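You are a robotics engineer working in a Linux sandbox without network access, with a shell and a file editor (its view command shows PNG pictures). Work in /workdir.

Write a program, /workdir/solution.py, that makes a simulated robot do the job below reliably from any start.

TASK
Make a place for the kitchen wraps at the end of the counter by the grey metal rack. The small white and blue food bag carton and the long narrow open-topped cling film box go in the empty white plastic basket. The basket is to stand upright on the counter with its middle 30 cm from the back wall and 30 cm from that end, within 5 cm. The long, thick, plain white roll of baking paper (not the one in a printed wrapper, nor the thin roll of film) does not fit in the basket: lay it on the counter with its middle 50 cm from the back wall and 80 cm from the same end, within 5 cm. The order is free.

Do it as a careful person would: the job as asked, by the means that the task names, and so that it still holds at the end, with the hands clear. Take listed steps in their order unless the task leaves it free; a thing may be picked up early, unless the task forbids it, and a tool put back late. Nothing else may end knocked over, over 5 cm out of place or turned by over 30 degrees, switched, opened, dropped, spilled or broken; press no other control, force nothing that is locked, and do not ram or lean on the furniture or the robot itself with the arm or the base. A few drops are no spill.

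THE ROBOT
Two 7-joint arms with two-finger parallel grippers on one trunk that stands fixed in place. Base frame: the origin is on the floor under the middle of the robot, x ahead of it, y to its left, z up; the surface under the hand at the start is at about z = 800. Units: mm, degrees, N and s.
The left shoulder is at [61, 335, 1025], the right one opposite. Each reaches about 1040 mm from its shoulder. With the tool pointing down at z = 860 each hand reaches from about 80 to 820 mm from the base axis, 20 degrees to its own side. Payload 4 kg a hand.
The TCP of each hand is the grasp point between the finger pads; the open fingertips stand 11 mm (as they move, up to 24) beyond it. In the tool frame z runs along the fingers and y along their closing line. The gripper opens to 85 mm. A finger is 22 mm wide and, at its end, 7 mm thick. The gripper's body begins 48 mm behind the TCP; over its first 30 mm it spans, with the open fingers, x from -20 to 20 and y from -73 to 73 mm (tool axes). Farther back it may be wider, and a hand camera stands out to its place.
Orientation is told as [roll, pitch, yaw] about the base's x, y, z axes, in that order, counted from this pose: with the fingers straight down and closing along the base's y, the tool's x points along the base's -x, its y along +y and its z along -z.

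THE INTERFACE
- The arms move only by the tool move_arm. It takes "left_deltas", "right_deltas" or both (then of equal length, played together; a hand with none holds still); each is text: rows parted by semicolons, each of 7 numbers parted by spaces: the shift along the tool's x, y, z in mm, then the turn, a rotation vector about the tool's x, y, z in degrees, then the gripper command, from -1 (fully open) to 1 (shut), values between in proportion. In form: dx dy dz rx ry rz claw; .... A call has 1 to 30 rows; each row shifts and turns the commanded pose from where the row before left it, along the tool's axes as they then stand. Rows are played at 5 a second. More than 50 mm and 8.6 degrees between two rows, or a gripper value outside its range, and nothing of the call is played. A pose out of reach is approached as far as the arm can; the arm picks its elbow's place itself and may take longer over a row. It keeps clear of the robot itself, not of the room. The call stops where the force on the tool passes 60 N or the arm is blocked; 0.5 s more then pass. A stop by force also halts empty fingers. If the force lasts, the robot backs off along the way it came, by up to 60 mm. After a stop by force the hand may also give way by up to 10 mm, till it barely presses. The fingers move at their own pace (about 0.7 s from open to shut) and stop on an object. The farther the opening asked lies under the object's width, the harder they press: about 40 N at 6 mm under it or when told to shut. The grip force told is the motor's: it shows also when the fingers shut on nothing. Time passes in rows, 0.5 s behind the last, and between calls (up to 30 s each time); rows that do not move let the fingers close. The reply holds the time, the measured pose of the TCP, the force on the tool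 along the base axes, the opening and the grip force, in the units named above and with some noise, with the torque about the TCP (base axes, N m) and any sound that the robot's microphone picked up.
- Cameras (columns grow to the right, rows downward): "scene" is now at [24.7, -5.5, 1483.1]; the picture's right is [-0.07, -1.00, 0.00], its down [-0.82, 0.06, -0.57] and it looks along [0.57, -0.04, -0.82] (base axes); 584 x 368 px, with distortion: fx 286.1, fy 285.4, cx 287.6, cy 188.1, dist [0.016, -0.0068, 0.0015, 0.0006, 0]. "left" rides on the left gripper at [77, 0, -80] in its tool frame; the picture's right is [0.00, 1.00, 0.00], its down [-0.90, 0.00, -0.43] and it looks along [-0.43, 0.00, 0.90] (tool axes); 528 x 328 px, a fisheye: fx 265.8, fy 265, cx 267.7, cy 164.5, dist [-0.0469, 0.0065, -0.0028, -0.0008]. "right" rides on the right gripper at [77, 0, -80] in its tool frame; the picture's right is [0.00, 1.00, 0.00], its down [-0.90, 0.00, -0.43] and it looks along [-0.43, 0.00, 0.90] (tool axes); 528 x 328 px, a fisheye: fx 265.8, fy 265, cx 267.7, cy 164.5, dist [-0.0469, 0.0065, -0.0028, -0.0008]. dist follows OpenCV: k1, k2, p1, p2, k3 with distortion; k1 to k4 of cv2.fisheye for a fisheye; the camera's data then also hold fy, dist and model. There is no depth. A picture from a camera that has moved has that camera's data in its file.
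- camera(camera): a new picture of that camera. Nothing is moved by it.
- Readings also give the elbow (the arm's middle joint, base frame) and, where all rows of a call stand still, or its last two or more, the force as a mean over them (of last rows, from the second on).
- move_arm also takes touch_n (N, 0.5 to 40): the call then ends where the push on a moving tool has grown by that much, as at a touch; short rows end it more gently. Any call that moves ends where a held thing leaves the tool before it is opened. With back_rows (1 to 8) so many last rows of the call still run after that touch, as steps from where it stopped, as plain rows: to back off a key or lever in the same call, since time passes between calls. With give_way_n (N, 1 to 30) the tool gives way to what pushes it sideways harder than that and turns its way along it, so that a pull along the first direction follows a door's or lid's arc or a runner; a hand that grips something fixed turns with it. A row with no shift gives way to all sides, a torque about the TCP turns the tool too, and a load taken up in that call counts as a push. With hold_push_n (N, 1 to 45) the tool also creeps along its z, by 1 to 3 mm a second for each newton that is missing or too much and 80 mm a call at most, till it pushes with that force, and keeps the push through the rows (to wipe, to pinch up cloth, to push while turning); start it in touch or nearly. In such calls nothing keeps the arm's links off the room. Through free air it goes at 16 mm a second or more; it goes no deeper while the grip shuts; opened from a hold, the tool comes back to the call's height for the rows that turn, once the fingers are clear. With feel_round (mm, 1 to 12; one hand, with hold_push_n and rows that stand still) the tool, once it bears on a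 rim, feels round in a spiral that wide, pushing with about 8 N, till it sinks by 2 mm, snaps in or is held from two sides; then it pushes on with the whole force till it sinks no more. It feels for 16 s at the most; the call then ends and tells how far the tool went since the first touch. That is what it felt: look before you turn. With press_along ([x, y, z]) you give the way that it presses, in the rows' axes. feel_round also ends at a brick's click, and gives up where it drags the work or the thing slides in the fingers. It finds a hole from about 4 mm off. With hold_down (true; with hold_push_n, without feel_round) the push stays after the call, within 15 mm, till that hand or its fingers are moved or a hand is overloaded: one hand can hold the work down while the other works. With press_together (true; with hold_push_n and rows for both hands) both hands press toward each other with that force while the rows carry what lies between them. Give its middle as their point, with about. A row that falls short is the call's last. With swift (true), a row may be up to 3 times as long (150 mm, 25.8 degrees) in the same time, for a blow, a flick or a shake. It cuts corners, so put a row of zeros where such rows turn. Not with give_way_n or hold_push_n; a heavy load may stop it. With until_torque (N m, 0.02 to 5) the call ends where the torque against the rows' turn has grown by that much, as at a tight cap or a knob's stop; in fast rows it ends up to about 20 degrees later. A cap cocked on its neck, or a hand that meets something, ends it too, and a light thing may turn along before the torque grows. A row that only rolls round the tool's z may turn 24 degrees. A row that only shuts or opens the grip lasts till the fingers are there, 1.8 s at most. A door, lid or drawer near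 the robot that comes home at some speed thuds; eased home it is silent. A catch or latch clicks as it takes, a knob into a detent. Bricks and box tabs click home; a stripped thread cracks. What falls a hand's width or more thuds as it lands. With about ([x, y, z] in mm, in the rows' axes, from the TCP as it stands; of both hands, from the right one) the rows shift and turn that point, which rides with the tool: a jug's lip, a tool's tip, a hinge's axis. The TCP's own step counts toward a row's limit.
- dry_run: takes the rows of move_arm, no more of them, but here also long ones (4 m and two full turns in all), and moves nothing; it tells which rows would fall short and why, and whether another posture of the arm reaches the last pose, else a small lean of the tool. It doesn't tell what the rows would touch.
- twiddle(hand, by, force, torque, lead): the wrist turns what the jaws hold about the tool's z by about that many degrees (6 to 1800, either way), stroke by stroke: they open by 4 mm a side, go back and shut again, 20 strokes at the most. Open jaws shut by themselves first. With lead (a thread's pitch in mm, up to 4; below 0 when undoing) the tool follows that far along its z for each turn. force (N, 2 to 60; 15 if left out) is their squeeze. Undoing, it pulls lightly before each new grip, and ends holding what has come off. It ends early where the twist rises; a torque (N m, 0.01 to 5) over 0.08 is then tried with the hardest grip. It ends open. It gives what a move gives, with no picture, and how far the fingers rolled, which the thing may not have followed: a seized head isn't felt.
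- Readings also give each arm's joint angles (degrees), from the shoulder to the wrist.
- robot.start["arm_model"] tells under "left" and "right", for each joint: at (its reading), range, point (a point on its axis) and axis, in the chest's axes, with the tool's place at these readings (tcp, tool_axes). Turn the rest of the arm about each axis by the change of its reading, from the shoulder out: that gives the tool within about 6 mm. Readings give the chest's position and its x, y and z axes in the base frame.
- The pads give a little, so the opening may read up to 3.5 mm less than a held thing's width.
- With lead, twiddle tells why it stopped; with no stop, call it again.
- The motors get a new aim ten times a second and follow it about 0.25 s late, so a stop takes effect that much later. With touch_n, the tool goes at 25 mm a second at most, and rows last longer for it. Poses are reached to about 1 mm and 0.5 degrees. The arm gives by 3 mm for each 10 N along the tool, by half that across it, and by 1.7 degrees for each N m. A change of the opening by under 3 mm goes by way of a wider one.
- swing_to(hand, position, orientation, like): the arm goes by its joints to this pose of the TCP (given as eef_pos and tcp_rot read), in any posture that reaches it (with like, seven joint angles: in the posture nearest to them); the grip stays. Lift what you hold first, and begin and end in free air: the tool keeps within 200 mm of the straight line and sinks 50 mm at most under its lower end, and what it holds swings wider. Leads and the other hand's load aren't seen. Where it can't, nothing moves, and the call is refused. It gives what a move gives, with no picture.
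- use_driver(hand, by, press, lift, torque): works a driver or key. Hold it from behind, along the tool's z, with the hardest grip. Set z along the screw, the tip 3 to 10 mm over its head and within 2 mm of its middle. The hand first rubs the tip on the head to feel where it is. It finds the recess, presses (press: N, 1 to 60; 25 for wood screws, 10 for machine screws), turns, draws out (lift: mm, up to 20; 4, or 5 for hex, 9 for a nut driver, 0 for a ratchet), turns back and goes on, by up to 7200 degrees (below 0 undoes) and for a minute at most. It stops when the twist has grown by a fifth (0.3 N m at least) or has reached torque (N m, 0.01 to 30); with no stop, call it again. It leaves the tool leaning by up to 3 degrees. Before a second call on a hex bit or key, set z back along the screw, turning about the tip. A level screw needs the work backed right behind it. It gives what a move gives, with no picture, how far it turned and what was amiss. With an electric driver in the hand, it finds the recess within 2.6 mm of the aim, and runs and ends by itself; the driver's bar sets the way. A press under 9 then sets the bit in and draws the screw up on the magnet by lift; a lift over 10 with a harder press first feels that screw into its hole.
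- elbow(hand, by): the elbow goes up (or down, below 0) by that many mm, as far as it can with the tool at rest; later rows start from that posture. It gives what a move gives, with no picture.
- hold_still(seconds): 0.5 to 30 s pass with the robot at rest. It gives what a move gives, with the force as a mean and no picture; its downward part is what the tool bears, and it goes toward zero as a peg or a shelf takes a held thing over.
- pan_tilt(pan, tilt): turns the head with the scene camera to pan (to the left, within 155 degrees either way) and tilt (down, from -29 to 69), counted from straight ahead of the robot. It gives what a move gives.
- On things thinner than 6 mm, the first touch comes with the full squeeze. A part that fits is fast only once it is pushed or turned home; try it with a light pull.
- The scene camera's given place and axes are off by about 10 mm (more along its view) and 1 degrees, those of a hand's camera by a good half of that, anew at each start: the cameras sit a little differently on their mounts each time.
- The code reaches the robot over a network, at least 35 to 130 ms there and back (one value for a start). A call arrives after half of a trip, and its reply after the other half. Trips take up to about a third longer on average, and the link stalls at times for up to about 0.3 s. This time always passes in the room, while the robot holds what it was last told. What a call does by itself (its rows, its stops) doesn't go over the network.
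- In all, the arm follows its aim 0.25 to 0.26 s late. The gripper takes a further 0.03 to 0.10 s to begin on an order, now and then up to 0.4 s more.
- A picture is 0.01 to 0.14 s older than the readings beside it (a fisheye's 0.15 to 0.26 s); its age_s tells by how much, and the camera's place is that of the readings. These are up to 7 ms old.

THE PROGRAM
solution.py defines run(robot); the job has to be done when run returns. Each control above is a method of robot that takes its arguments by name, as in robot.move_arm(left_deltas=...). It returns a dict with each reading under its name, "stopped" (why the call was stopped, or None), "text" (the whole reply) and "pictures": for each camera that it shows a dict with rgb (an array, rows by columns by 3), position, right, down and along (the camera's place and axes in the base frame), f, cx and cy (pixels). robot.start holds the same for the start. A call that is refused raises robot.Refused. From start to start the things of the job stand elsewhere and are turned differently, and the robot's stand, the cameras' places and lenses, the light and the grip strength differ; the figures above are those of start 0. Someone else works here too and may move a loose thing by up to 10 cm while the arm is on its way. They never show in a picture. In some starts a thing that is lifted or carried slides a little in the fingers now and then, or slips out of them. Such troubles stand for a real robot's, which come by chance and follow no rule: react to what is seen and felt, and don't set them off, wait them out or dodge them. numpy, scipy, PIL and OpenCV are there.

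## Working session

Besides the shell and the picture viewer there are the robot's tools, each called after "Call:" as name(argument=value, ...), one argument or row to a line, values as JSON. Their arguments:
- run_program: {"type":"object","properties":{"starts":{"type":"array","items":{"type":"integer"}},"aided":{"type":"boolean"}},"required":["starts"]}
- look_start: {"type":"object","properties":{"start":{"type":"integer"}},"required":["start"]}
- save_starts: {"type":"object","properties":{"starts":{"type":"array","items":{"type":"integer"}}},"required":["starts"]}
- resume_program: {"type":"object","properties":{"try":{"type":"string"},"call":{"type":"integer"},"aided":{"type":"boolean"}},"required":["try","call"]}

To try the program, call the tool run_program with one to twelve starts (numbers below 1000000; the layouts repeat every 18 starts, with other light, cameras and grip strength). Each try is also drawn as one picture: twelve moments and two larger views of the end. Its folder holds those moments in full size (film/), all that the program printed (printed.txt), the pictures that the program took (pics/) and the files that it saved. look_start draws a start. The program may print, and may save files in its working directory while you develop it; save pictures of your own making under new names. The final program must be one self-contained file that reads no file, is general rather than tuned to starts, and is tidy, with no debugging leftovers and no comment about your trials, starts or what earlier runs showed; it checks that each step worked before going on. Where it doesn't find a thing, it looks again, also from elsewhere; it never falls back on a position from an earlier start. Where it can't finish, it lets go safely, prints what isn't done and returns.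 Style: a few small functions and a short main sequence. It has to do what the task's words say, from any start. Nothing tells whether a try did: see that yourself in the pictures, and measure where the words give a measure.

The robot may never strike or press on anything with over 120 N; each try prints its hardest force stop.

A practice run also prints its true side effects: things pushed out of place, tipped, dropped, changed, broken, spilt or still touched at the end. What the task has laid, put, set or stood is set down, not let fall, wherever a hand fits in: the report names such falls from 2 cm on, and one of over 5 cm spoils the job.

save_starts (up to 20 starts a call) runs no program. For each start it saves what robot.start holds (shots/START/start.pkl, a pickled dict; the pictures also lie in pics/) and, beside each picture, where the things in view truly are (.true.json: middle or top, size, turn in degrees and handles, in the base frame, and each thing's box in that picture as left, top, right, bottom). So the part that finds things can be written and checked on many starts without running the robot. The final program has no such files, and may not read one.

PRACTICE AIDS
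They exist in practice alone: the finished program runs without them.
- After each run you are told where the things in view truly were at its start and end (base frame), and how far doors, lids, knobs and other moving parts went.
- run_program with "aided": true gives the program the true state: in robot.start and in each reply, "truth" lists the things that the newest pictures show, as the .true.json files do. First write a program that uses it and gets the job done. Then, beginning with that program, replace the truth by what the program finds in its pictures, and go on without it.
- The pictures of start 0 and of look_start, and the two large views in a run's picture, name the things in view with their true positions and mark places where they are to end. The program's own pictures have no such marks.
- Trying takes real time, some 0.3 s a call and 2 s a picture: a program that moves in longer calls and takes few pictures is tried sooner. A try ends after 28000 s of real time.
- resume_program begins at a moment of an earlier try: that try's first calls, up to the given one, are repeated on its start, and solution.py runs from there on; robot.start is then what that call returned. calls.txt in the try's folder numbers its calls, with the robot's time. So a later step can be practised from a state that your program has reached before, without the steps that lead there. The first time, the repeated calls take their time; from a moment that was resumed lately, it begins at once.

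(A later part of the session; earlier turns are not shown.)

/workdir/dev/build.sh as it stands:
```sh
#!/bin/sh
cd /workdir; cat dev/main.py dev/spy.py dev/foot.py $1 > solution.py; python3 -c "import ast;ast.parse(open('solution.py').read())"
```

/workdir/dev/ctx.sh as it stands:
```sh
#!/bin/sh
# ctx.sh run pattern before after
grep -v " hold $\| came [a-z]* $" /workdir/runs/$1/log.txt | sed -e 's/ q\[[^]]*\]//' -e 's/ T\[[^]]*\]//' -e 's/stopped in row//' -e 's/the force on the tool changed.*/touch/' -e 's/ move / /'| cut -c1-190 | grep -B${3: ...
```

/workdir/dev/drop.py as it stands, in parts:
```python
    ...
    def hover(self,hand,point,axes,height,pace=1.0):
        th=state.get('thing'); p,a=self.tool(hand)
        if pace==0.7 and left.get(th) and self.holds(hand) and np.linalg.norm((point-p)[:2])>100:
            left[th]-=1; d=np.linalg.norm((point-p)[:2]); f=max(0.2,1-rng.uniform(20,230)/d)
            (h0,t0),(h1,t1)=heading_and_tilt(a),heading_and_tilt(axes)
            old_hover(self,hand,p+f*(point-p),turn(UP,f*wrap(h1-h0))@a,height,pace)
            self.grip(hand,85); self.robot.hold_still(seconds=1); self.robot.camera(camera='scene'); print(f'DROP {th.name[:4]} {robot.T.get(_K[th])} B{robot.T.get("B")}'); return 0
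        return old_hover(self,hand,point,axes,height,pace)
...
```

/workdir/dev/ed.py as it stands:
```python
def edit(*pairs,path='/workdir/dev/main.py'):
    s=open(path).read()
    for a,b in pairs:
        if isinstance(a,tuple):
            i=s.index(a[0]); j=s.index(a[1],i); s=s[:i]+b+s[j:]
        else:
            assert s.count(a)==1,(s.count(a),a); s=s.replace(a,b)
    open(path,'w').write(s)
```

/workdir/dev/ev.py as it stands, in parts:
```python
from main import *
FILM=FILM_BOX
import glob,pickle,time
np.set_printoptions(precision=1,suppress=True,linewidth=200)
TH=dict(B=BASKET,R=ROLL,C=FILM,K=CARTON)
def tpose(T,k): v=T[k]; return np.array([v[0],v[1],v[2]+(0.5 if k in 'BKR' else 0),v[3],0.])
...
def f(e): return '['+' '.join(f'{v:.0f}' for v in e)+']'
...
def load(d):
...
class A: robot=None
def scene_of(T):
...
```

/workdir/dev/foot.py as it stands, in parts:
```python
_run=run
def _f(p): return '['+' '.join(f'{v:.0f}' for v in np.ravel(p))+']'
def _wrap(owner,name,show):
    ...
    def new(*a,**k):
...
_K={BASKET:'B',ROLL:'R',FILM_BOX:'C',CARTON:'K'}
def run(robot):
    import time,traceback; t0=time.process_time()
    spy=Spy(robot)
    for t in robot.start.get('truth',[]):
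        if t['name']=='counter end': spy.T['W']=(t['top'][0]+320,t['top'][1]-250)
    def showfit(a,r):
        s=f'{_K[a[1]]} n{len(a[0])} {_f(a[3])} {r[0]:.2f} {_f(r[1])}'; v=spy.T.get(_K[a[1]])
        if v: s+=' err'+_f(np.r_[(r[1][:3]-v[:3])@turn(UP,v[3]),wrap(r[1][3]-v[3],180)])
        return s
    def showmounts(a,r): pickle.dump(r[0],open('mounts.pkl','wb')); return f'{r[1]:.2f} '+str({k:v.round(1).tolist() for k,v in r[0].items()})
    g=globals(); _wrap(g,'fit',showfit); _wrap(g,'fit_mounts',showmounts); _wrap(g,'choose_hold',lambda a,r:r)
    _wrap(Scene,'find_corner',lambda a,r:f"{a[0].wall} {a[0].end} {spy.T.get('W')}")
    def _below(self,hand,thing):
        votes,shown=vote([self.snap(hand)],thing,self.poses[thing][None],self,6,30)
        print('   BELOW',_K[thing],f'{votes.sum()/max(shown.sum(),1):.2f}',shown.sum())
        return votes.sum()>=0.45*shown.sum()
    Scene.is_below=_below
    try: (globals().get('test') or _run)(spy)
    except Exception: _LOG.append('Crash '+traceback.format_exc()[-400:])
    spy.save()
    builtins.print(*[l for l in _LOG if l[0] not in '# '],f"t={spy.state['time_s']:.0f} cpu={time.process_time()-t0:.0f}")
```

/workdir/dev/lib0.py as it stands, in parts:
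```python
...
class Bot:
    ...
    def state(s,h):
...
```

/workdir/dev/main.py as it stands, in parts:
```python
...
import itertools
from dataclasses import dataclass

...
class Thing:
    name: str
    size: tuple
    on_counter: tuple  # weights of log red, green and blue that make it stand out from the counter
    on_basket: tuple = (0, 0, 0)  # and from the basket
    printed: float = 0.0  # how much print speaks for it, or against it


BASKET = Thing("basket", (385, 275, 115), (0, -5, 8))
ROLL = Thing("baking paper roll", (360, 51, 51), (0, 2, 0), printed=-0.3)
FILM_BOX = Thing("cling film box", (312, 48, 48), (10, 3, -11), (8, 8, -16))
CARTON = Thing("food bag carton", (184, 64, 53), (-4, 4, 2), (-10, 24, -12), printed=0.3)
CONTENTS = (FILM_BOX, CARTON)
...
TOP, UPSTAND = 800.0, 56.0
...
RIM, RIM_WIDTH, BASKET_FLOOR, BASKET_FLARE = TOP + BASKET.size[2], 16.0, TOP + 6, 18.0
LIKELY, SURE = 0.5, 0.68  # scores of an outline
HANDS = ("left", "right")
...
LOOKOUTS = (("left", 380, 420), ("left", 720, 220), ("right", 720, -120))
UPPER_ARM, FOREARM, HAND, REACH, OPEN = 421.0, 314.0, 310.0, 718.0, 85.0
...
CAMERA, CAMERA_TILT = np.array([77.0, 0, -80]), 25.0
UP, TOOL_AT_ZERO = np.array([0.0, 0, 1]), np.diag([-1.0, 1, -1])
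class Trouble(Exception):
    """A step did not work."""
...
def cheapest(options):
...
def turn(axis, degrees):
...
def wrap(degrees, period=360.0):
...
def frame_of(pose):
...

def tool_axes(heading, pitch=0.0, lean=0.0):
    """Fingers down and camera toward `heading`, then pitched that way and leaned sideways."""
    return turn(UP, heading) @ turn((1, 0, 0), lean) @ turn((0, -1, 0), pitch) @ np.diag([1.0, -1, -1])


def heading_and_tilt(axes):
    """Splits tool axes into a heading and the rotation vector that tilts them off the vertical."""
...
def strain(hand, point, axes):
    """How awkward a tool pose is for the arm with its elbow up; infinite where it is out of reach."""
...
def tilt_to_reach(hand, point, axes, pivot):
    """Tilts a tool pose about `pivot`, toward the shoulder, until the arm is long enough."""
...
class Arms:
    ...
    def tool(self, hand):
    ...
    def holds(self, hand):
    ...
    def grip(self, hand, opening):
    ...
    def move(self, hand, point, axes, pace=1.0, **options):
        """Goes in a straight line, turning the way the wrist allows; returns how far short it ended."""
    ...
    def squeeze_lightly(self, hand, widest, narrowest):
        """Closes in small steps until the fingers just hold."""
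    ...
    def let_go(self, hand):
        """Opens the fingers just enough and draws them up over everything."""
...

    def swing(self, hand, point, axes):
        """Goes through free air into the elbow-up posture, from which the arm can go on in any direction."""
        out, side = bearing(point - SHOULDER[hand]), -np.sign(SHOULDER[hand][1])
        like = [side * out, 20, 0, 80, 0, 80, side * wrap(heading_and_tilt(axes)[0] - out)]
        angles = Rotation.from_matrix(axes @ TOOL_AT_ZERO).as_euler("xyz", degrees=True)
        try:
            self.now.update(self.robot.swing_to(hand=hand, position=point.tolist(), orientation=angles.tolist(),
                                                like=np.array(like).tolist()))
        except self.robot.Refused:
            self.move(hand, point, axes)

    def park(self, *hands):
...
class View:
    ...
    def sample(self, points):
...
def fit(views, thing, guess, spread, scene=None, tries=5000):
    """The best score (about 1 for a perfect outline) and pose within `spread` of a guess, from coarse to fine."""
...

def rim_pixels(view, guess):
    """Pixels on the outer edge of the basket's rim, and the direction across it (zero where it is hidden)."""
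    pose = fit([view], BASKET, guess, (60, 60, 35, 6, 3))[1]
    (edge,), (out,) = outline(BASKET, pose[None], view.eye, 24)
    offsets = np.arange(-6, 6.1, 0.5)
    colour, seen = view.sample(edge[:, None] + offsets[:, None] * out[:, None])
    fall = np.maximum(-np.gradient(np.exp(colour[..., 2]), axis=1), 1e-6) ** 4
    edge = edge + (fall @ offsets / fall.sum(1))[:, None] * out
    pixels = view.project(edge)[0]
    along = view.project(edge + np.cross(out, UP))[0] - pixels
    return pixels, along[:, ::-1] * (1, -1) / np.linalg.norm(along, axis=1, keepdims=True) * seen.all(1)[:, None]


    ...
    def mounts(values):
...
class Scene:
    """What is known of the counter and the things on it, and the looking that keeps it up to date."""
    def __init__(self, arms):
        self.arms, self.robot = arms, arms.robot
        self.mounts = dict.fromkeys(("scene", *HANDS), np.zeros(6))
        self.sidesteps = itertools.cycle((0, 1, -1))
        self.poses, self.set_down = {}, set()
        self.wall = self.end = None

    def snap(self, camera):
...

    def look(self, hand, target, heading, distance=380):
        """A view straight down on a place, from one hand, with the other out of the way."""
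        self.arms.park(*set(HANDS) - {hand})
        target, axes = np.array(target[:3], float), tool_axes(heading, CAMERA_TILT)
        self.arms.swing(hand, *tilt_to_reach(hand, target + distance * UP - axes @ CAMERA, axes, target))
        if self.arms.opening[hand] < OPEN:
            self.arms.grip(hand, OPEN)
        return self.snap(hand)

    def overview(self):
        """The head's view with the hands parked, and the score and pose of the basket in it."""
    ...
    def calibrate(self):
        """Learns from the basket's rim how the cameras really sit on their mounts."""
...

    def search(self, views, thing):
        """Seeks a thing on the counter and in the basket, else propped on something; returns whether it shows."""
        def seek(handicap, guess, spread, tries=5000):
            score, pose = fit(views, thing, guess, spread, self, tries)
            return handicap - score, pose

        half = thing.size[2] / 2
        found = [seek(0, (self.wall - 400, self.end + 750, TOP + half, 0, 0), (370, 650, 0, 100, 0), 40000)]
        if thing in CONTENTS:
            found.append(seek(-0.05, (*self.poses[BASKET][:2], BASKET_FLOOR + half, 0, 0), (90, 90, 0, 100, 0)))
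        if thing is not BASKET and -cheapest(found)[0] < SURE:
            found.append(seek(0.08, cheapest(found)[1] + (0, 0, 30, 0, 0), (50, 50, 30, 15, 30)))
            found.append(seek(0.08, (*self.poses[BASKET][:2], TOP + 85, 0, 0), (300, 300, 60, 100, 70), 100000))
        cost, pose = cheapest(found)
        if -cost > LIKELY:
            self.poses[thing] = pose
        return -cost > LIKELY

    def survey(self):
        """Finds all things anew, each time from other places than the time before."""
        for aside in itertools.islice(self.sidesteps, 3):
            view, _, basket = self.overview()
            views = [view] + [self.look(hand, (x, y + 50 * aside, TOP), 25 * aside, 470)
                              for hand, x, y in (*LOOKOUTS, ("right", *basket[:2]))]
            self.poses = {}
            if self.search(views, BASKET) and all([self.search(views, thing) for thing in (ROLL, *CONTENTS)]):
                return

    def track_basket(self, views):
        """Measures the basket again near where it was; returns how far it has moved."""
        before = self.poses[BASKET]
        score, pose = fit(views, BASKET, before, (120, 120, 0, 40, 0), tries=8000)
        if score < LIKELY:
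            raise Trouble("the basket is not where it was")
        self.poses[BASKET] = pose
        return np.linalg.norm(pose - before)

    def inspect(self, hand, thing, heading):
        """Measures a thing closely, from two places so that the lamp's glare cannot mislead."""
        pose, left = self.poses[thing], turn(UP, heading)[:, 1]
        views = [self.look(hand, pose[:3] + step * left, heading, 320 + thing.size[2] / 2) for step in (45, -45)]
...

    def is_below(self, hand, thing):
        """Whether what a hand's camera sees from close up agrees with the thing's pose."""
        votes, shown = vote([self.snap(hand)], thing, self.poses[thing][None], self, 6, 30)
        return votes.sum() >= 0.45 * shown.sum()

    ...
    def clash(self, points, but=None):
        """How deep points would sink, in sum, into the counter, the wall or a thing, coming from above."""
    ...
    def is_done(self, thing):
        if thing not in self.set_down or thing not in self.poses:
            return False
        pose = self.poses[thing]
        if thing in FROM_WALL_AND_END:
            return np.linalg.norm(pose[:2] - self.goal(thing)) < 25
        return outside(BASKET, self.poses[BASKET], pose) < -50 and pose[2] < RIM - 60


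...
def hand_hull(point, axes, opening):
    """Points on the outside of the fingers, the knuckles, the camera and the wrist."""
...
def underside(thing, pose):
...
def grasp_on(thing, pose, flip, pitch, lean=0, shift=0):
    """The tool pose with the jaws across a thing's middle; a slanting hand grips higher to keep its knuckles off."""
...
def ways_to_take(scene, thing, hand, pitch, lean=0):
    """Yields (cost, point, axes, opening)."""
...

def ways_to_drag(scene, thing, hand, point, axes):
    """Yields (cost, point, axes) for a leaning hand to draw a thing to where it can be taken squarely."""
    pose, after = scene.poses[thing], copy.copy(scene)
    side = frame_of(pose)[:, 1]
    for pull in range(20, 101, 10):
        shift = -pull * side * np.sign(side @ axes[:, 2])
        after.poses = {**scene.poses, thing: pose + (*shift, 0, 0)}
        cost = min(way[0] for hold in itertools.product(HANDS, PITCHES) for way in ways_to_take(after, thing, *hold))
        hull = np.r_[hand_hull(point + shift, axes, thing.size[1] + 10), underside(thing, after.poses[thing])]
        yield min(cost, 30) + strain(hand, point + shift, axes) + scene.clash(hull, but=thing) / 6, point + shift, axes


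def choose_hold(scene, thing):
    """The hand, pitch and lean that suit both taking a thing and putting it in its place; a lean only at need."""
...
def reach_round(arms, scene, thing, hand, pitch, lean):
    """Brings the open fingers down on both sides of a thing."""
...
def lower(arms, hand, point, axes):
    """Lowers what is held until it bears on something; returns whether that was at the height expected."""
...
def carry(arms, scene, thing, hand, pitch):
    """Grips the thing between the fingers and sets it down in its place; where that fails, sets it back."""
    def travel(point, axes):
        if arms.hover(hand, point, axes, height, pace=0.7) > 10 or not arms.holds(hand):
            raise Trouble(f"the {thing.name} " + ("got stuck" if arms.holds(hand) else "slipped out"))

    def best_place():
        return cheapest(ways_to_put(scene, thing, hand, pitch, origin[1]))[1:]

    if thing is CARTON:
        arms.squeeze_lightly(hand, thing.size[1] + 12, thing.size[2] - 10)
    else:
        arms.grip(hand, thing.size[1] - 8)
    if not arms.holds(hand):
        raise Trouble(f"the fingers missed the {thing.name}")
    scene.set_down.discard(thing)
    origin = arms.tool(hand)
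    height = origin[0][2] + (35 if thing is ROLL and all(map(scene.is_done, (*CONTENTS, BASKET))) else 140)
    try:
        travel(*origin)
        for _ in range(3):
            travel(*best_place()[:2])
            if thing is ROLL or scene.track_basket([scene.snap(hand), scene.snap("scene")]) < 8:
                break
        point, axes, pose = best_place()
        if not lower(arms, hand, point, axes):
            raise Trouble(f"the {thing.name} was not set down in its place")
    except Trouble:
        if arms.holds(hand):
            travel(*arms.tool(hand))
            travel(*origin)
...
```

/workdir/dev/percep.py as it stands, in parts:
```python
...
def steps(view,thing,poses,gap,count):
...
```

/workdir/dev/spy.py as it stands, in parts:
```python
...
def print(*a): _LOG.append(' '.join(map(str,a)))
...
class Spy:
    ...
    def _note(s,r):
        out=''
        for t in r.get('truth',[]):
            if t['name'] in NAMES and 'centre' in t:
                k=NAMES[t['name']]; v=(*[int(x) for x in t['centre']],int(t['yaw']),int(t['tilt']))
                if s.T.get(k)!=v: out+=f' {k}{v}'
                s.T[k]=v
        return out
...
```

```bash
cd /workdir/dev && ./ctx.sh 018_start12 "strain" 2 9 | cut -c1-150 | head -56; python3 pm.py /tmp/a.png 3 1 018_start12:16,21,26
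```

```text
#48 136.4 l p[351 378 972] r[-0 10 -48] F[-1.0 0.0 -3.0] o47.7 g20.8 C(350, 378, 964, 133, 0) 
#49 137.6 hold C(350, 378, 963, 133, 0) 
   strain [inf, inf]
#51 145.2 l p[516 329 973] r[56 5 -82] F[-0.8 0.2 -2.6] o47.7 g20.7 C(523, 330, 968, 90, 55) 
#52 151.3 l p[517 329 945] r[55 6 -82] F[0.0 0.0 -2.2] o47.7 g21.1 C(524, 329, 940, 90, 55) 
   lower False
#53 152.3 l p[517 330 948] r[55 6 -82] F[-0.5 -0.8 -2.5] o47.7 g20.1 C(524, 330, 943, 90, 55) 
#54 153.6 l p[517 329 948] r[55 6 -82] F[0.2 -0.8 0.2] o54.4 g0.0 C(541, 328, 824, 92, 0)  heard: thud
#55 154.7 l p[512 329 954] r[55 6 -81] F[0.0 0.0 -0.3] o54.8 g0.1 
#56 155.7 l p[512 329 954] r[55 6 -81] F[-0.6 0.5 0.0] o65.0 g0.0 
#57 157.0 l p[510 330 1015] r[55 6 -81] F[0.3 0.6 0.1] o65.0 g0.1 
TIP (541, 328, 824, 92, 0)
--
#73 189.2 l p[538 329 878] r[0 0 92] F[-0.2 -0.2 -2.7] o48.2 g21.0 C(538, 326, 873, 92, 0) 
#74 190.3 hold C(538, 326, 872, 92, 0) 
   strain [inf, inf]
#76 197.1 l p[521 331 879] r[40 22 -114] F[0.0 -0.5 -2.3] o48.2 g20.7 C(527, 336, 877, -123, 39) 
#77 200.0 l p[527 331 883] r[50 7 -97] F[-0.1 -0.6 -3.9] o48.2 g21.0 C(532, 337, 880, -107, 50) 
#78 200.8 l p[527 331 882] r[50 8 -97] F[0.4 0.0 -2.2] o48.2 g21.1 C(533, 336, 879, -107, 50) 
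   lower False
#79 201.9 l p[530 331 884] r[51 6 -95] F[0.3 -0.4 -1.0] o48.2 g20.6 C(535, 337, 880, -106, 51) 
#80 202.9 l p[530 331 884] r[51 6 -95] F[-0.4 0.4 0.3] o55.3 g0.1 C(559, 326, 824, -105, 0) 
#81 204.0 l p[529 332 887] r[51 5 -95] F[-0.5 -0.6 -1.0] o55.3 g0.0 
#82 205.0 l p[529 332 888] r[51 5 -95] F[-0.8 0.0 0.8] o65.6 g0.1 
#83 206.5 l p[529 329 1015] r[51 5 -95] F[0.6 0.0 0.8] o65.6 g0.0 
--
#99 238.4 l p[559 328 881] r[0 -0 -105] F[0.0 -1.3 -2.1] o48.1 g19.6 C(559, 327, 875, -105, 0) 
#100 239.7 hold C(558, 327, 875, -105, 0) 
   strain [inf, inf]
#102 243.1 l p[520 330 879] r[48 1 -91] F[0.2 -0.1 -2.7] o48.1 g20.0 C(525, 329, 875, -91, 48) 
#103 244.0 l p[521 330 878] r[48 1 -91] F[1.1 -0.1 -3.9] o48.1 g20.0 C(525, 329, 874, -91, 48) 
   lower False
#104 245.1 l p[521 330 878] r[48 1 -91] F[0.0 0.4 -2.6] o48.1 g20.1 C(525, 330, 874, -91, 49) 
#105 246.2 l p[521 330 878] r[49 2 -91] F[0.6 0.3 0.8] o55.7 g0.0 C(545, 330, 824, -91, 0) 
#106 247.4 l p[520 330 881] r[49 1 -91] F[-0.7 0.8 0.6] o55.7 g0.0 
#107 248.4 l p[520 330 881] r[49 2 -91] F[-1.0 0.5 -0.6] o65.7 g0.1 
#108 249.9 l p[519 328 1014] r[48 1 -91] F[1.0 -0.2 0.2] o65.7 g0.1 
TIP (545, 330, 824, -91, 0)
--
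#123 279.8 l p[546 329 830] r[0 -0 -92] F[-0.6 -0.6 1.1] o40.4 g0.1 
#124 281.1 l p[546 330 880] r[0 -0 -92] F[0.3 0.1 0.7] o40.4 g0.0 
   strain [inf, inf]
#127 285.5 l p[518 330 881] r[47 0 -90] F[-0.2 -0.5 0.7] o40.4 g0.1 
#128 286.7 l p[518 330 879] r[48 0 -90] F[-1.0 -0.8 -0.2] o40.4 g0.1 
   lower False
#129 287.5 l p[518 330 879] r[48 0 -90] F[-0.3 0.2 -0.3] o40.4 g0.0 
#130 288.6 l p[518 330 879] r[48 0 -90] F[0.3 0.3 -0.9] o47.1 g0.0 
#131 289.6 l p[517 330 881] r[48 0 -90] F[1.0 0.1 -0.2] o47.1 g0.2 
#132 290.7 l p[516 330 881] r[48 0 -90] F[0.0 0.1 -0.3] o57.2 g0.0 
#133 292.5 l p[516 331 1016] r[48 0 -90] F[0.4 -1.4 0.2] o57.2 g0.0 
TIP (461, 343, 824, -91, 0)
```

View /tmp/a.png

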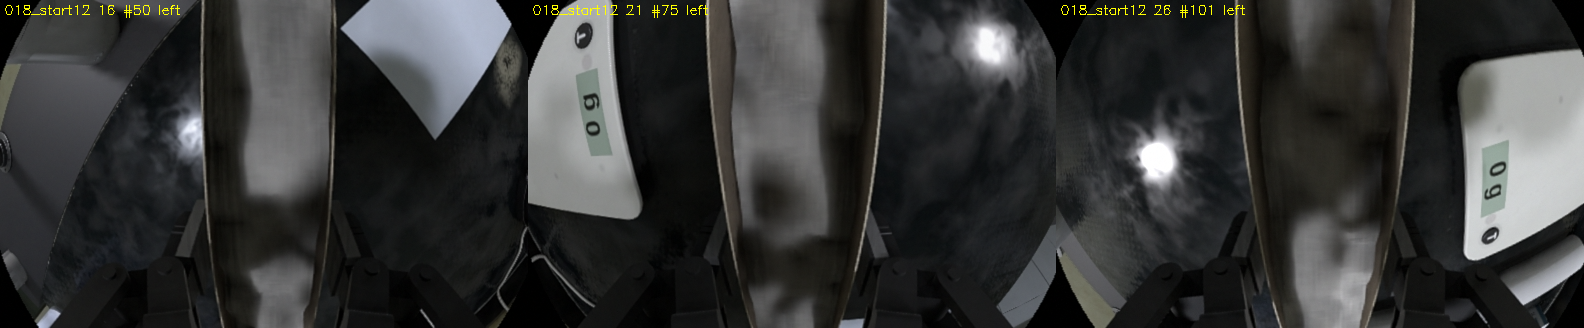

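```bash
cd /workdir/dev && cat > tip.py <<'E'

def ways_to_turn_over(scene, thing, hand, pitch, way):
    spots = [scene.poses[thing][:2]] + [(scene.wall - x, scene.end + y) for x in (250, 400, 550) for y in range(200, 801, 150)]
    for spot, yaw in itertools.product(spots, range(0, 360, 20)):
        pose = np.r_[spot, TOP + np.hypot(*thing.size[1:]) / 2, yaw, 0]
        point, axes = grasp_on(thing, pose, 0, pitch)
        over = turn(frame_of(pose)[:, 0], 60 * way)
        point, axes = pose[:3] + over @ (point - pose[:3]), over @ axes
        hull = np.r_[hand_hull(point + 10 * UP, axes, thing.size[1]), hand_hull(point - 100 * axes[:, 2], axes, OPEN), underside(thing, pose)]
        yield strain(hand, point, axes) + strain(hand, point - 60 * axes[:, 2], axes) + scene.clash(hull, but=thing) / 6, point, axes, pose

def test(robot):
    arms=Arms(robot); scene=Scene(arms); scene.calibrate(); scene.wall,scene.end=robot.T['W']; scene.survey()
    for thing,n in ((FILM_BOX,4),(CARTON,5)):
        for i in range(n):
            v=robot.T[_K[thing]]; scene.poses[thing]=np.array([v[0],v[1],TOP+thing.size[2]/2,v[3],0.])
            hand,pitch,_=choose_hold(scene,thing)
            axes=cheapest(ways_to_take(scene,thing,hand,pitch,0))[2]
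            try: scene.inspect(hand,thing,heading_and_tilt(axes)[0])
            except Trouble as e: print('T',e)
            scene.poses[thing]=np.array([v[0],v[1],v[2],v[3],0.])
            old=Scene.is_below; Scene.is_below=lambda s,h,t:old(s,h,t) or True
            reach_round(arms,scene,thing,hand,pitch,0); Scene.is_below=old
            if thing is CARTON: arms.squeeze_lightly(hand,76,43)
            else: arms.grip(hand,40)
            p,a=arms.tool(hand); arms.hover(hand,p,a,p[2]+140); scene.snap(hand)
            way=1 if abs(wrap(heading_and_tilt(a)[0]-v[3]))<90 else -1
            c,pt,ax,pose=cheapest(ways_to_turn_over(scene,thing,hand,pitch,way)); print('   strain',c,pose)
            arms.hover(hand,pt,ax,p[2]+150,0.7); print('   lower',lower(arms,hand,pt,ax))
            pt=arms.tool(hand)[0]+3*UP; arms.move(hand,pt,ax); arms.grip(hand,arms.now[hand+'_opening']+7)
            arms.move(hand,pt-60*ax[:,2],ax,pace=0.2); arms.let_go(hand); scene.snap('scene'); print('TIP',robot.T[_K[thing]])
    arms.park(*HANDS)
E
cat > t14.py <<'E'
from ev import *
exec(open('tip.py').read())
L=pickle.load(open('layouts.pkl','rb'))
for s,T in L.items():
    sc=scene_of(T); line=f'{s}'
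    for th in CONTENTS:
        h,pitch,lean=choose_hold(sc,th); line+=f' | {h[0]}{pitch}'
        for way in (1,-1):
            c,p,a,pose=cheapest(ways_to_turn_over(sc,th,h,pitch,way)); line+=f' {c:.1f}{f(pose[[0,1,3]])}'
    print(line)
E
python3 t14.py; ./build.sh dev/tip.py
```

```text
0 | l0 0.6[441 444 20] 0.6[441 444 0] | r30 0.7[450 -350 40] 0.8[450 -500 300]
1 | l10 0.8[530 468 20] 0.8[530 468 0] | l10 2.2[843 126 320] 1.5[650 -150 340]
2 | l10 0.5[371 356 40] 0.5[371 356 340] | r10 0.5[400 -350 20] 0.6[400 -500 320]
3 | l10 0.5[405 383 40] 0.5[405 383 340] | r10 0.5[400 -400 20] 0.7[400 -550 300]
4 | l0 0.5[381 515 40] 0.5[381 515 20] | l10 2.1[750 150 320] 0.9[600 150 340]
5 | l10 0.8[485 335 20] 0.6[485 335 340] | r10 0.7[500 -350 20] 0.8[500 -500 320]
6 | l-10 0.4[295 442 40] 0.4[295 442 0] | l20 2.7[761 96 320] 1.2[700 100 340]
7 | l10 0.7[503 376 20] 0.7[503 376 0] | r10 0.5[400 -350 20] 0.6[400 -500 320]
8 | l0 0.4[355 429 40] 0.4[355 429 0] | l30 2.9[750 150 0] 1.7[750 0 340]
9 | l10 0.4[298 360 60] 0.4[298 360 320] | r10 0.5[400 -350 20] 0.6[400 -500 320]
10 | l0 1.4[507 336 180] 0.6[507 336 0] | l30 6.8[750 -300 280] 2.0[750 -150 340]
11 | l10 0.5[370 336 40] 0.5[370 336 320] | r30 0.8[450 -400 20] 0.8[450 -550 300]
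12 | l0 0.4[352 375 40] 0.4[352 375 340] | r20 0.6[400 -400 20] 0.7[400 -550 300]
13 | l0 0.5[373 521 40] 0.5[373 521 20] | l20 3.6[750 150 220] 1.6[799 80 0]
14 | l10 0.7[556 412 20] 0.7[556 412 0] | r20 0.8[500 -300 20] 0.7[500 -450 320]
15 | l10 0.6[416 454 40] 0.6[416 454 0] | r30 0.8[450 -400 20] 0.8[450 -550 300]
16 | l10 0.7[478 426 20] 0.6[478 426 0] | r30 0.9[500 -350 40] 0.9[500 -500 300]
17 | l0 0.5[387 440 40] 0.5[387 440 0] | l30 2.9[750 150 0] 1.7[750 0 340]
```

Call:
run_program(
  starts=[12],
  aided=true,
)

```text
start 12: the program ran to its end; ended at 574 s after 292 calls; force stops 0; side effects: carton tipped; picture: runs/019_start12/film.png
truly, at the start (base frame, mm): food bag carton middle [771.0, -66.0, 826.0], turned -11.0 degrees; white basket top [436.0, -92.0, 804.0], turned -9.0 degrees; cling film box middle [352.0, 375.0, 824.0], turned 133.0 degrees; white basket middle [436.0, -92.0, 857.0], turned -9.0 degrees; counter end top [630.0, -500.0, 800.0], turned -90.0 degrees; unwrapped baking paper roll middle [665.0, 129.0, 825.0], turned 0.0 degrees; black counter top [560.0, 390.0, 800.0], turned -90.0 degrees; kitchen scale tare button middle [677.0, 234.0, 819.0], slid to -0.0 (shut 0.0, open 2.0)
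truly, at the end (base frame, mm): food bag carton middle [399.0, -424.0, 832.0], turned 0.0 degrees; white basket top [436.0, -92.0, 804.0], turned -9.0 degrees; cling film box middle [318.0, 271.0, 824.0], turned 160.0 degrees; white basket middle [436.0, -92.0, 857.0], turned -9.0 degrees; counter end top [630.0, -500.0, 800.0], turned -90.0 degrees; unwrapped baking paper roll middle [665.0, 129.0, 825.0], turned 0.0 degrees; black counter top [560.0, 390.0, 800.0], turned -90.0 degrees; large folded baking paper sheet middle [397.0, 700.0, 800.0], its own corners [[318.0, 520.0, 800.0], [318.0, 520.0, 800.0], [317.0, 880.0, 800.0], [317.0, 880.0, 800.0]], 52% lying open; carton flap middle [492.0, -421.0, 832.0], turned to 0.0 degrees (shut 0.0, open 170.0)
truly, parts that move: kitchen scale tare button slides from 0 (shut) to 2 (open) mm: -0 at the start, -0 to -0 on the way, -0 at the end; carton flap turns from 0 (shut) to 170 (open) degrees: 0 at the start, 0 to 0 on the way, 0 at the end; kettle switch turns from 0 (shut) to 14 (open) degrees: 0 at the start, 0 to 0 on the way, 0 at the end; right wide cupboard door turns from 0 (shut) to 108 (open) degrees: 0 at the start, 0 to 0 on the way, 0 at the end; second drawer slides from 0 (shut) to 595 (open) mm: 0 at the start, 0 to 0 on the way, 0 at the end; end cupboard door turns from 0 (shut) to 108 (open) degrees: 0 at the start, 0 to 0 on the way, 0 at the end; rear dust tab turns from 0 (shut) to 150 (open) degrees: 0 at the start, 0 to 0 on the way, 0 at the end; front dust tab turns from 0 (shut) to 150 (open) degrees: 0 at the start, 0 to 0 on the way, 0 at the end
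TIP (340, 343, 824, 160, 0) TIP (337, 323, 824, 160, 0) TIP (327, 297, 824, 160, 0) TIP (318, 271, 824, 160, 0) TIP (407, -425, 832, 19, 90) TIP (399, -429, 826, -3, 180) TIP (400, -428, 832, 1, 90) TIP (396, -427, 826, -1, 0) TIP (399, -424, 832, 0, 90) t=574 cpu=43
```

```bash
cd /workdir/dev && ./ctx.sh 019_start12 "strain" 2 9 | cut -c1-150 | sed -n '14,25p;53,64p'; grep -E "FIT K n2 \[(370|50)|BELOW K" ../runs/019_start12/log.txt; python3 pm.py /tmp/a.png 4 0.75 019_start12:33,38,43,48,35,40,45,50,36,41,46,51
```

```text
#73 180.6 l p[336 343 969] r[0 -10 160] F[-0.5 -0.2 -1.6] o48.0 g20.8 C(338, 343, 963, 160, 0) 
#74 181.8 hold C(338, 343, 962, 160, 0) 
   strain 0.3917228245057616 [340.        343.        833.9411255 340.          0.       ]
#76 185.3 l p[345 350 981] r[60 -5 152] F[-0.6 -0.2 -2.4] o48.0 g20.3 C(345, 345, 978, 160, 60) 
#77 192.0 l p[343 349 839] r[60 -5 151] F[-0.4 0.6 0.3] o48.0 g20.7 C(343, 344, 836, 159, 60) STOP  5 (left hand): touch
   lower True
#78 193.0 l p[343 350 843] r[60 -5 152] F[-0.2 -1.0 -3.0] o48.0 g20.3 C(343, 345, 840, 160, 59) 
#79 194.7 l p[343 350 843] r[60 -5 152] F[0.0 0.2 3.0] o56.5 g3.4 C(340, 336, 834, 160, 36) 
#80 196.1 l p[349 359 850] r[60 -5 151] F[-0.2 0.1 0.1] o55.4 g0.2 C(337, 323, 824, 160, 0) STOP  4 (left hand): the held thing left the tool; the com
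#81 197.1 l p[349 360 850] r[60 -5 151] F[-0.2 -0.4 -0.2] o65.7 g0.0 
#82 198.8 l p[349 360 1015] r[60 -5 152] F[-0.6 0.1 0.2] o65.7 g0.1 
TIP (337, 323, 824, 160, 0)
#152 332.5 r p[772 -66 834] r[0 20 169] F[0.4 -0.1 0.8] o63.2 g6.9 
#153 334.0 r p[770 -65 973] r[0 20 169] F[-0.3 -0.4 0.0] o63.2 g7.2 K(769, -65, 966, -11, 0) 
   strain 0.5984219890493727 [ 400.         -400.          841.54816482   20.            0.        ]
#156 339.3 r p[401 -407 984] r[-62 10 -178] F[0.1 0.1 -0.7] o63.2 g7.2 K(399, -401, 980, 19, 60) 
#157 346.0 r p[404 -405 844] r[-62 10 -177] F[-0.1 -0.6 0.2] o63.2 g6.8 K(401, -400, 841, 20, 60) STOP  5 (right hand): touch
   lower True
#158 347.1 r p[404 -405 848] r[-62 10 -177] F[-0.3 -0.2 -0.1] o63.2 g7.0 K(401, -400, 844, 20, 60) 
#159 348.2 r p[402 -405 849] r[-62 10 -177] F[-1.2 0.0 2.5] o71.7 g2.1 K(398, -394, 841, 20, 47) 
#160 350.5 r p[401 -460 873] r[-61 10 -177] F[-0.6 -0.3 0.6] o70.9 g0.1 K(407, -425, 832, 19, 90) 
#161 351.5 r p[401 -460 873] r[-61 10 -177] F[0.3 -0.1 -0.1] o81.5 g0.1 
#162 353.0 r p[402 -461 1013] r[-61 10 -177] F[0.6 0.8 -0.7] o81.5 g0.0 
TIP (407, -425, 832, 19, 90)
   FIT K n2 [370 650 0 100 0] 1.08 [771 -67 826 -12 0] err[0 -1 1 -1]
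   BELOW K 1.13 77
   FIT K n2 [370 650 0 100 0] 0.58 [412 -422 826 16 0] err[6 1 -6 -3]
   FIT K n2 [50 50 30 15 30] 0.58 [412 -421 828 17 9] err[6 2 -4 -2]
   BELOW K 0.85 65
   FIT K n2 [370 650 0 100 0] 0.78 [402 -430 826 -3 0] err[3 -1 0 0]
   BELOW K 1.04 62
   FIT K n2 [370 650 0 100 0] 0.53 [405 -426 826 0 0] err[5 2 -6 -1]
   FIT K n2 [50 50 30 15 30] 0.55 [405 -425 826 1 7] err[5 3 -6 -0]
   BELOW K 1.02 62
   FIT K n2 [370 650 0 100 0] 0.83 [398 -428 826 -1 0] err[2 -1 0 -0]
   BELOW K 1.11 62
```

View /tmp/a.png

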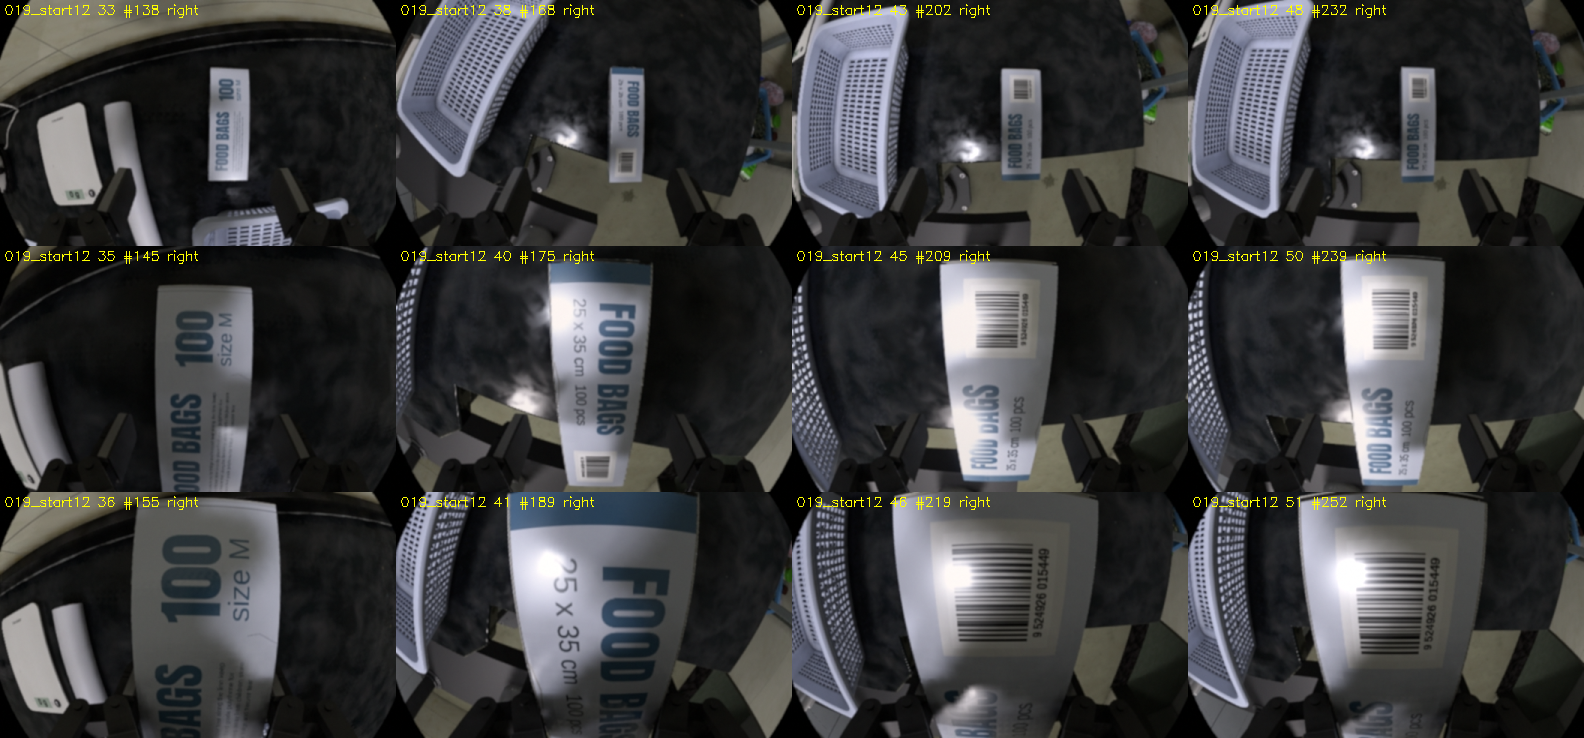

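```bash
cd /workdir/dev && cat > t15.py <<'E'
from ev import *
import os,sys
def feats(views,thing,pose):
    shares=np.stack(np.meshgrid(np.linspace(-.48,.48,80),np.linspace(-.45,.45,24),.5),-1)[:,:,0]
    ink=0
    for view in views:
        colour,seen=view.sample(pose[:3]+shares*thing.size@frame_of(pose).T)
        tint=colour[...,1]-colour[...,0]
        ink=ink+np.clip(tint-np.quantile(tint,.35)-0.08,0,0.1)*10*seen/len(views)
    return ink.mean(),*(ink[...,None]*shares).sum((0,1))[:2]/(ink.sum()+1e-6)
rows=[]
for d in sorted(os.listdir('../runs')):
    if not os.path.exists(f'../runs/{d}/mounts.pkl') or d<'012': continue
    P,V=load(d)
    for i in range(3,len(P)):
        T=P[i][3]
        if P[i][1]=='scene': continue
        for k in 'CK':
            if k not in T or T[k][2]>840 or T[k][4]%90>8 and T[k][4]%90<82: continue
            pose=tpose(T,k); e=np.array(P[i][2]['position'])-pose[:3]
            if 330<np.linalg.norm(e)<365 and -e@P[i][2]['along']/np.linalg.norm(e)>0.97:
                rows.append((k,T[k][4]>45,d,i,*feats([V(i)],TH[k],pose)))
for k in 'CK':
    for tipped in (False,True):
        R=[r for r in rows if r[0]==k and r[1]==tipped]; a=np.abs([r[4:] for r in R])
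        print(k,tipped,len(R)); print(np.quantile(a,[0,.05,.5,.95,1],axis=0).T.round(3).tolist(), R[a[:,0].argmax()][2:4],R[a[:,1].argmax()][2:4])
E
python3 t15.py
```

```text
C False 96
[[0.0, 0.0, 0.0, 0.001, 0.003], [0.0, 0.0, 0.125, 0.469, 0.48], [0.0, 0.0, 0.45, 0.45, 0.45]] ('014_start1', 23) ('012_start29', 15)
C True 6
[[0.034, 0.042, 0.075, 0.084, 0.086], [0.008, 0.014, 0.073, 0.105, 0.113], [0.283, 0.301, 0.36, 0.367, 0.369]] ('017_start12', 25) ('017_start12', 37)
K False 74
[[0.023, 0.037, 0.117, 0.151, 0.156], [0.007, 0.012, 0.035, 0.299, 0.322], [0.074, 0.118, 0.154, 0.18, 0.214]] ('012_start0', 19) ('019_start12', 54)
K True 6
[[0.006, 0.006, 0.056, 0.088, 0.09], [0.258, 0.259, 0.329, 0.438, 0.45], [0.056, 0.063, 0.11, 0.203, 0.222]] ('019_start12', 43) ('019_start12', 49)
```

```bash
cd /workdir/dev && cat > t16.py <<'E'
from ev import *
ims=[]
for d,k,idx in (('019_start12','K',(33,38,39,43,44,48,49,53,54)),('012_start0','K',(19,)),('017_start12','C',(15,24,25,37,38))):
    P,V=load(d)
    for i in idx:
        pose=tpose(P[i][3],k); size=np.array(TH[k].size,float)
        if k=='K' and P[i][3][k][4]==90: size=size[[0,2,1]]
        shares=np.stack(np.meshgrid(np.linspace(-.5,.5,240),np.linspace(.5,-.5,56),.5),-1)[:,:,0]
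        c,seen=V(i).sample(pose[:3]+shares*size@frame_of(pose).T)
        row=[np.clip(np.exp(c)-12,0,255)[...,::-1]]
        for t in (c[...,1]-c[...,0],c[...,2]-c[...,0],(np.exp(c[...,1])-np.exp(c[...,0]))/100): row.append(np.repeat(np.clip((t-np.quantile(t,.35))*800+40,0,255)[...,None],3,2))
        ims.append(np.hstack(row))
cv2.imwrite('/tmp/a.png',np.vstack(ims))
E
python3 t16.py
```

```text
[ WARN:0@1.163] global loadsave.cpp:1063 imwrite_ Unsupported depth image for selected encoder is fallbacked to CV_8U.
```

View /tmp/a.png

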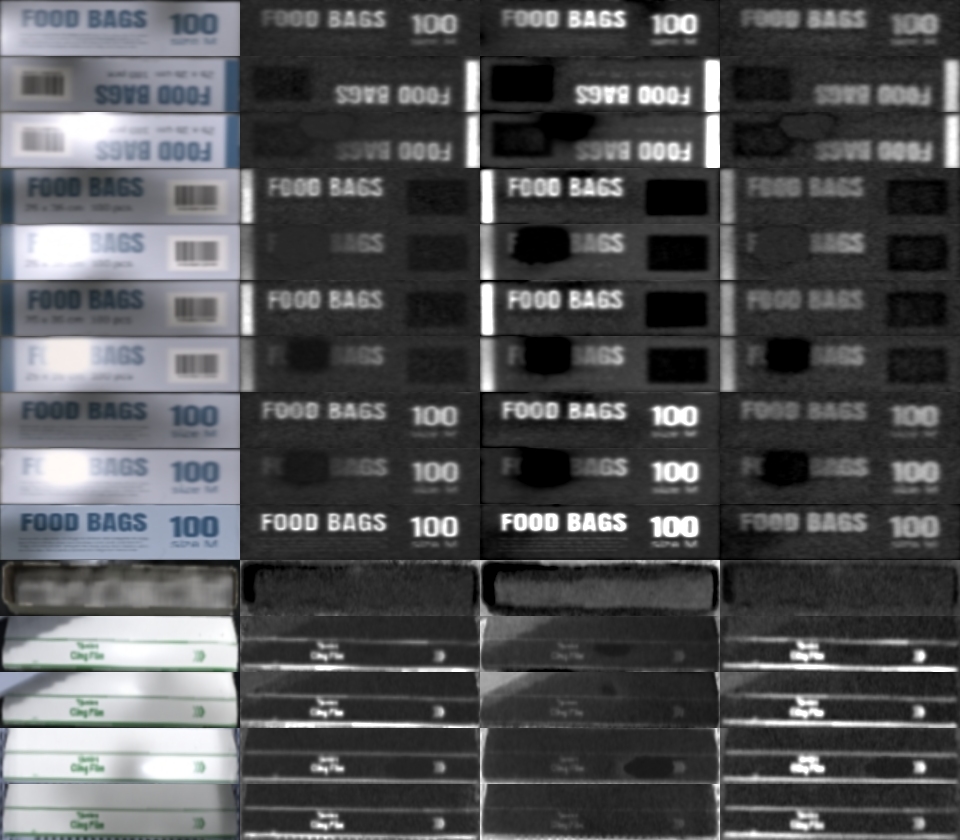

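```bash
cd /workdir/dev && cp main.py main_v14.py && python3 - <<'E'
from ed import edit
edit(
('from dataclasses import dataclass','from dataclasses import dataclass, field, replace'),
('    size: tuple\n','    size: tuple = field(compare=False)\n'),
('        self.poses, self.set_down = {}, set()\n','        self.poses, self.toppled, self.set_down = {}, {}, set()\n'),
(('    def look(self, hand','        if self.arms.opening[hand] < OPEN'),'''    def look(self, hand, target, heading, distance=380, lean=0):
        """A view down on a place, from one hand, with the other out of the way."""
        self.arms.park(*set(HANDS) - {hand})
        target, axes = np.array(target[:3], float), tool_axes(heading, CAMERA_TILT, lean)
        eye = target - distance * tool_axes(heading, 0, lean)[:, 2]
        self.arms.swing(hand, *tilt_to_reach(hand, eye - axes @ CAMERA, axes, target))
'''),
(('    def search(self, views, thing):','    def is_below('),'''    def search(self, views, thing):
        """Seeks a thing near its last place if it has one, lying flat or else propped; returns whether it shows."""
        def seek(handicap, shape, guess, spread, tries):
            score, pose = fit(views, shape, guess, spread, self, tries)
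            return handicap - score, pose

        last = self.poses.pop(thing, None)
        x, y, _, yaw, _ = (self.wall - 400, self.end + 750, 0, 0, 0) if last is None else last
        reach, found = (370, 650) if last is None else (180, 180), []
        on_edge = [replace(thing, size=(thing.size[0], thing.size[2], thing.size[1]))] if thing is CARTON else []
        for shape in (thing, *on_edge):
            half = shape.size[2] / 2
            found.append(seek(0, shape, (x, y, TOP + half, yaw, 0), (*reach, 0, 100, 0), 70 * reach[1]))
            if thing in CONTENTS:
                within = (*self.poses[BASKET][:2], BASKET_FLOOR + half, yaw, 0)
                found.append(seek(-0.05, shape, within, (100, 100, 0, 100, 0), 5000))
        if thing is not BASKET and -cheapest(found)[0] < SURE:
            found.append(seek(0.08, thing, (x, y, TOP + 85, yaw, 0), (*reach, 60, 100, 60), 100000))
        cost, pose = cheapest(found)
        if -cost > LIKELY:
            self.poses[thing] = pose
        return thing in self.poses

    def survey(self):
        """Finds all things anew, each time from other places than the time before."""
        for aside in itertools.islice(self.sidesteps, 3):
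            view, _, basket = self.overview()
            views = [view] + [self.look(hand, (x, y + 50 * aside, TOP), 25 * aside, 470)
                              for hand, x, y in (*LOOKOUTS, ("right", *basket[:2]))]
            if not self.search(views, BASKET):
                self.poses = {}
            elif all([self.search(views, thing) for thing in (ROLL, *CONTENTS)]):
                return

    def follow(self, views, thing):
        """Finds a thing again; returns how far it has moved."""
        before = self.poses[thing]
        if not self.search(views, thing):
            raise Trouble(f"the {thing.name} is not where it was")
        return np.linalg.norm(self.poses[thing] - before)

    def inspect(self, hand, thing, heading):
        """Measures a thing closely, from several sides so that the lamp's glare cannot mislead."""
        pose = self.poses[thing]
        leans = (-10, 10) if lies_flat(thing, pose) else (-25, 0, 25)
        views = [self.look(hand, pose, heading, 320 + thing.size[2] / 2, lean) for lean in leans]
        self.follow(views, thing)
        self.toppled[thing] = top_side(views, thing, self.poses[thing])

'''),
('''        if thing not in self.set_down or thing not in self.poses:
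''','''        if thing not in self.set_down or {thing, BASKET} - set(self.poses) or self.toppled[thing] is not None:
'''),
('def tool_axes(','''def lies_flat(thing, pose):
    return pose[2] < TOP + thing.size[1] / 2 + 20 and abs(pose[4]) < 12


def tool_axes('''),
('pose) < -50 and pose[2] < RIM - 60','pose) < -50 and lies_flat(thing, pose)'),
('def rim_pixels(','''def top_side(views, thing, pose):
    """The way that the top of a toppled box faces, told from the print on its upper face; None if it is upright.

    The film box is printed low on its sides. The carton is printed high on its sides, and there toward one end.
    """
    if thing not in CONTENTS or not lies_flat(thing, pose):
        return None
    shares = np.stack(np.meshgrid(np.linspace(-0.48, 0.48, 80), np.linspace(-0.4, 0.4, 24), 0.5), -1)[:, :, 0]
    ink = 0
    for view in views:
        colour, seen = view.sample(pose[:3] + shares * thing.size @ frame_of(pose).T)
        tint = colour[..., 1] - colour[..., 0]
        ink = np.maximum(ink, np.clip(20 * (tint - np.quantile(tint, 0.35) - 0.07), 0, 1) * seen)
    along, across, _ = np.average(shares.reshape(-1, 3), 0, ink.ravel() + 1e-6)
    if ink.mean() < 0.015 or (thing is CARTON and abs(along) < 0.15):
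        return None
    return frame_of(pose)[:, 1] * np.sign(across if thing is CARTON else -across)


def rim_pixels('''),
('def ways_to_drag(','''def ways_to_right(scene, thing, hand, pitch, taken_with):
    """Yields (cost, point, axes, the box's pose) for setting a toppled box on its edge so that it settles upright."""
    lean = -60 * np.sign(scene.toppled[thing] @ taken_with[:, 1])
    spots = [(scene.wall - x, scene.end + y) for x in (250, 350, 450) for y in range(250, 851, 100)]
    for spot, yaw in itertools.product([scene.found_at[thing], *spots], range(0, 360, 20)):
        pose, axes = np.r_[spot, TOP + thing.size[2] / 2, yaw, 0], tool_axes(yaw, pitch, lean)
        point = np.r_[spot, TOP + np.hypot(*thing.size[1:]) / 2 + 4]
        back = point - 70 * axes[:, 2]
        hull = np.r_[hand_hull(point + 10 * UP, axes, OPEN), hand_hull(back, axes, OPEN), underside(thing, pose)]
        yield strain(hand, point, axes) + strain(hand, back, axes) + scene.clash(hull, but=thing) / 6, point, axes, pose


def ways_to_drag('''),
('        self.poses, self.toppled, self.set_down = {}, {}, set()\n','        self.poses, self.found_at, self.toppled, self.set_down = {}, {}, {}, set()\n'),
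('''            self.poses[thing] = pose
        return thing in self.poses''','''            self.poses[thing] = pose
            self.found_at.setdefault(thing, tuple(pose[:2]))
        return thing in self.poses'''),
('''    def swing(self''','''    def back_out(self, hand):
        """Draws slanting fingers out from under what they hold."""
        point, axes = self.tool(hand)
        self.move(hand, point + 3 * UP, axes)
        self.grip(hand, self.now[hand + "_opening"] + 7)
        for back in (45, 70):
            self.move(hand, point + 3 * UP - back * axes[:, 2], axes, pace=0.2)

    def swing(self'''),
(('    def travel(point, axes):','    if thing is CARTON:\n        arms.squeeze'),'''    def travel(point, axes):
        short = arms.hover(hand, point, axes, height)
        scene.poses[thing][:2] = arms.tool(hand)[0][:2]
        if short > 10 or not arms.holds(hand):
            raise Trouble(f"the {thing.name} " + ("got stuck" if arms.holds(hand) else "slipped out"))

    def best_place():
        return cheapest((ways_to_right if toppled else ways_to_put)(scene, thing, hand, pitch, origin[1]))[1:]

    toppled = scene.toppled[thing] is not None
'''),
('if thing is ROLL or scene.track_basket([scene.snap(hand), scene.snap("scene")]) < 8','if thing is ROLL or toppled or scene.follow([scene.snap(hand), scene.snap("scene")], BASKET) < 8'),
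('    scene.track_basket([scene.snap(hand), scene.snap("scene")])','    scene.follow([scene.snap(hand), scene.snap("scene")], BASKET)'),
('''        raise
    arms.let_go(hand)
''','''        raise
    if toppled:
        arms.back_out(hand)
    arms.let_go(hand)
'''),
)
edit(("    _wrap(Scene,'find_corner'","    _wrap(g,'top_side',lambda a,r:f'{_K[a[1]]} {None if r is None else _f(r*10)} true tilt {spy.T.get(_K[a[1]],[0]*5)[4]}')\n    _wrap(Scene,'find_corner'"),
("        if v: s+=","        if a[1].size[1]==53: s+=' edge'\n        if v: s+="),path='foot.py')
edit(("int(t['tilt']))","int(t['tilt']),int(np.ptp(t.get('foot_top_z',[0,0]))))"),path='spy.py')
E
cat > drop.py <<'E'

def test(robot):
    """Development only: lets things fall on the way, to practise the recovery."""
    rng=np.random.default_rng(int(abs(np.sum(robot.start['pictures']['scene']['rgb'][::7,::7].astype(int)))))
    left={FILM_BOX:1,CARTON:1}; state={}
    old_play=Arms.play; old_carry=carry
    def play(self,hand,rows,**o):
        th=state.get('thing'); steps=np.linalg.norm(np.array(rows)[:,:3],axis=1); d=steps.sum()
        if left.get(th) and self.holds(hand) and d>160 and not o:
            left[th]-=1; at=d-rng.uniform(50,200); n=int(np.searchsorted(np.cumsum(steps),at))
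            claws=[1-2*self.opening[hand]/OPEN]*n+[-1]*2
            self.now.update(self.robot.move_arm(**{hand+'_deltas':';'.join(' '.join(f'{v:.3f}' for v in (*r,c)) for r,c in zip(rows,claws))}))
            self.opening[hand]=OPEN; self.robot.hold_still(seconds=1); self.robot.camera(camera='scene'); print(f'DROP {th.name[:4]} {robot.T.get(_K[th])}'); return
        return old_play(self,hand,rows,**o)
    def new_carry(arms,scene,thing,*a):
        state['thing']=thing
        try: return old_carry(arms,scene,thing,*a)
        finally: state.clear()
    Arms.play=play; globals()['carry']=new_carry
    _run(robot)
E
./build.sh dev/drop.py
```

```text
(no output)
```

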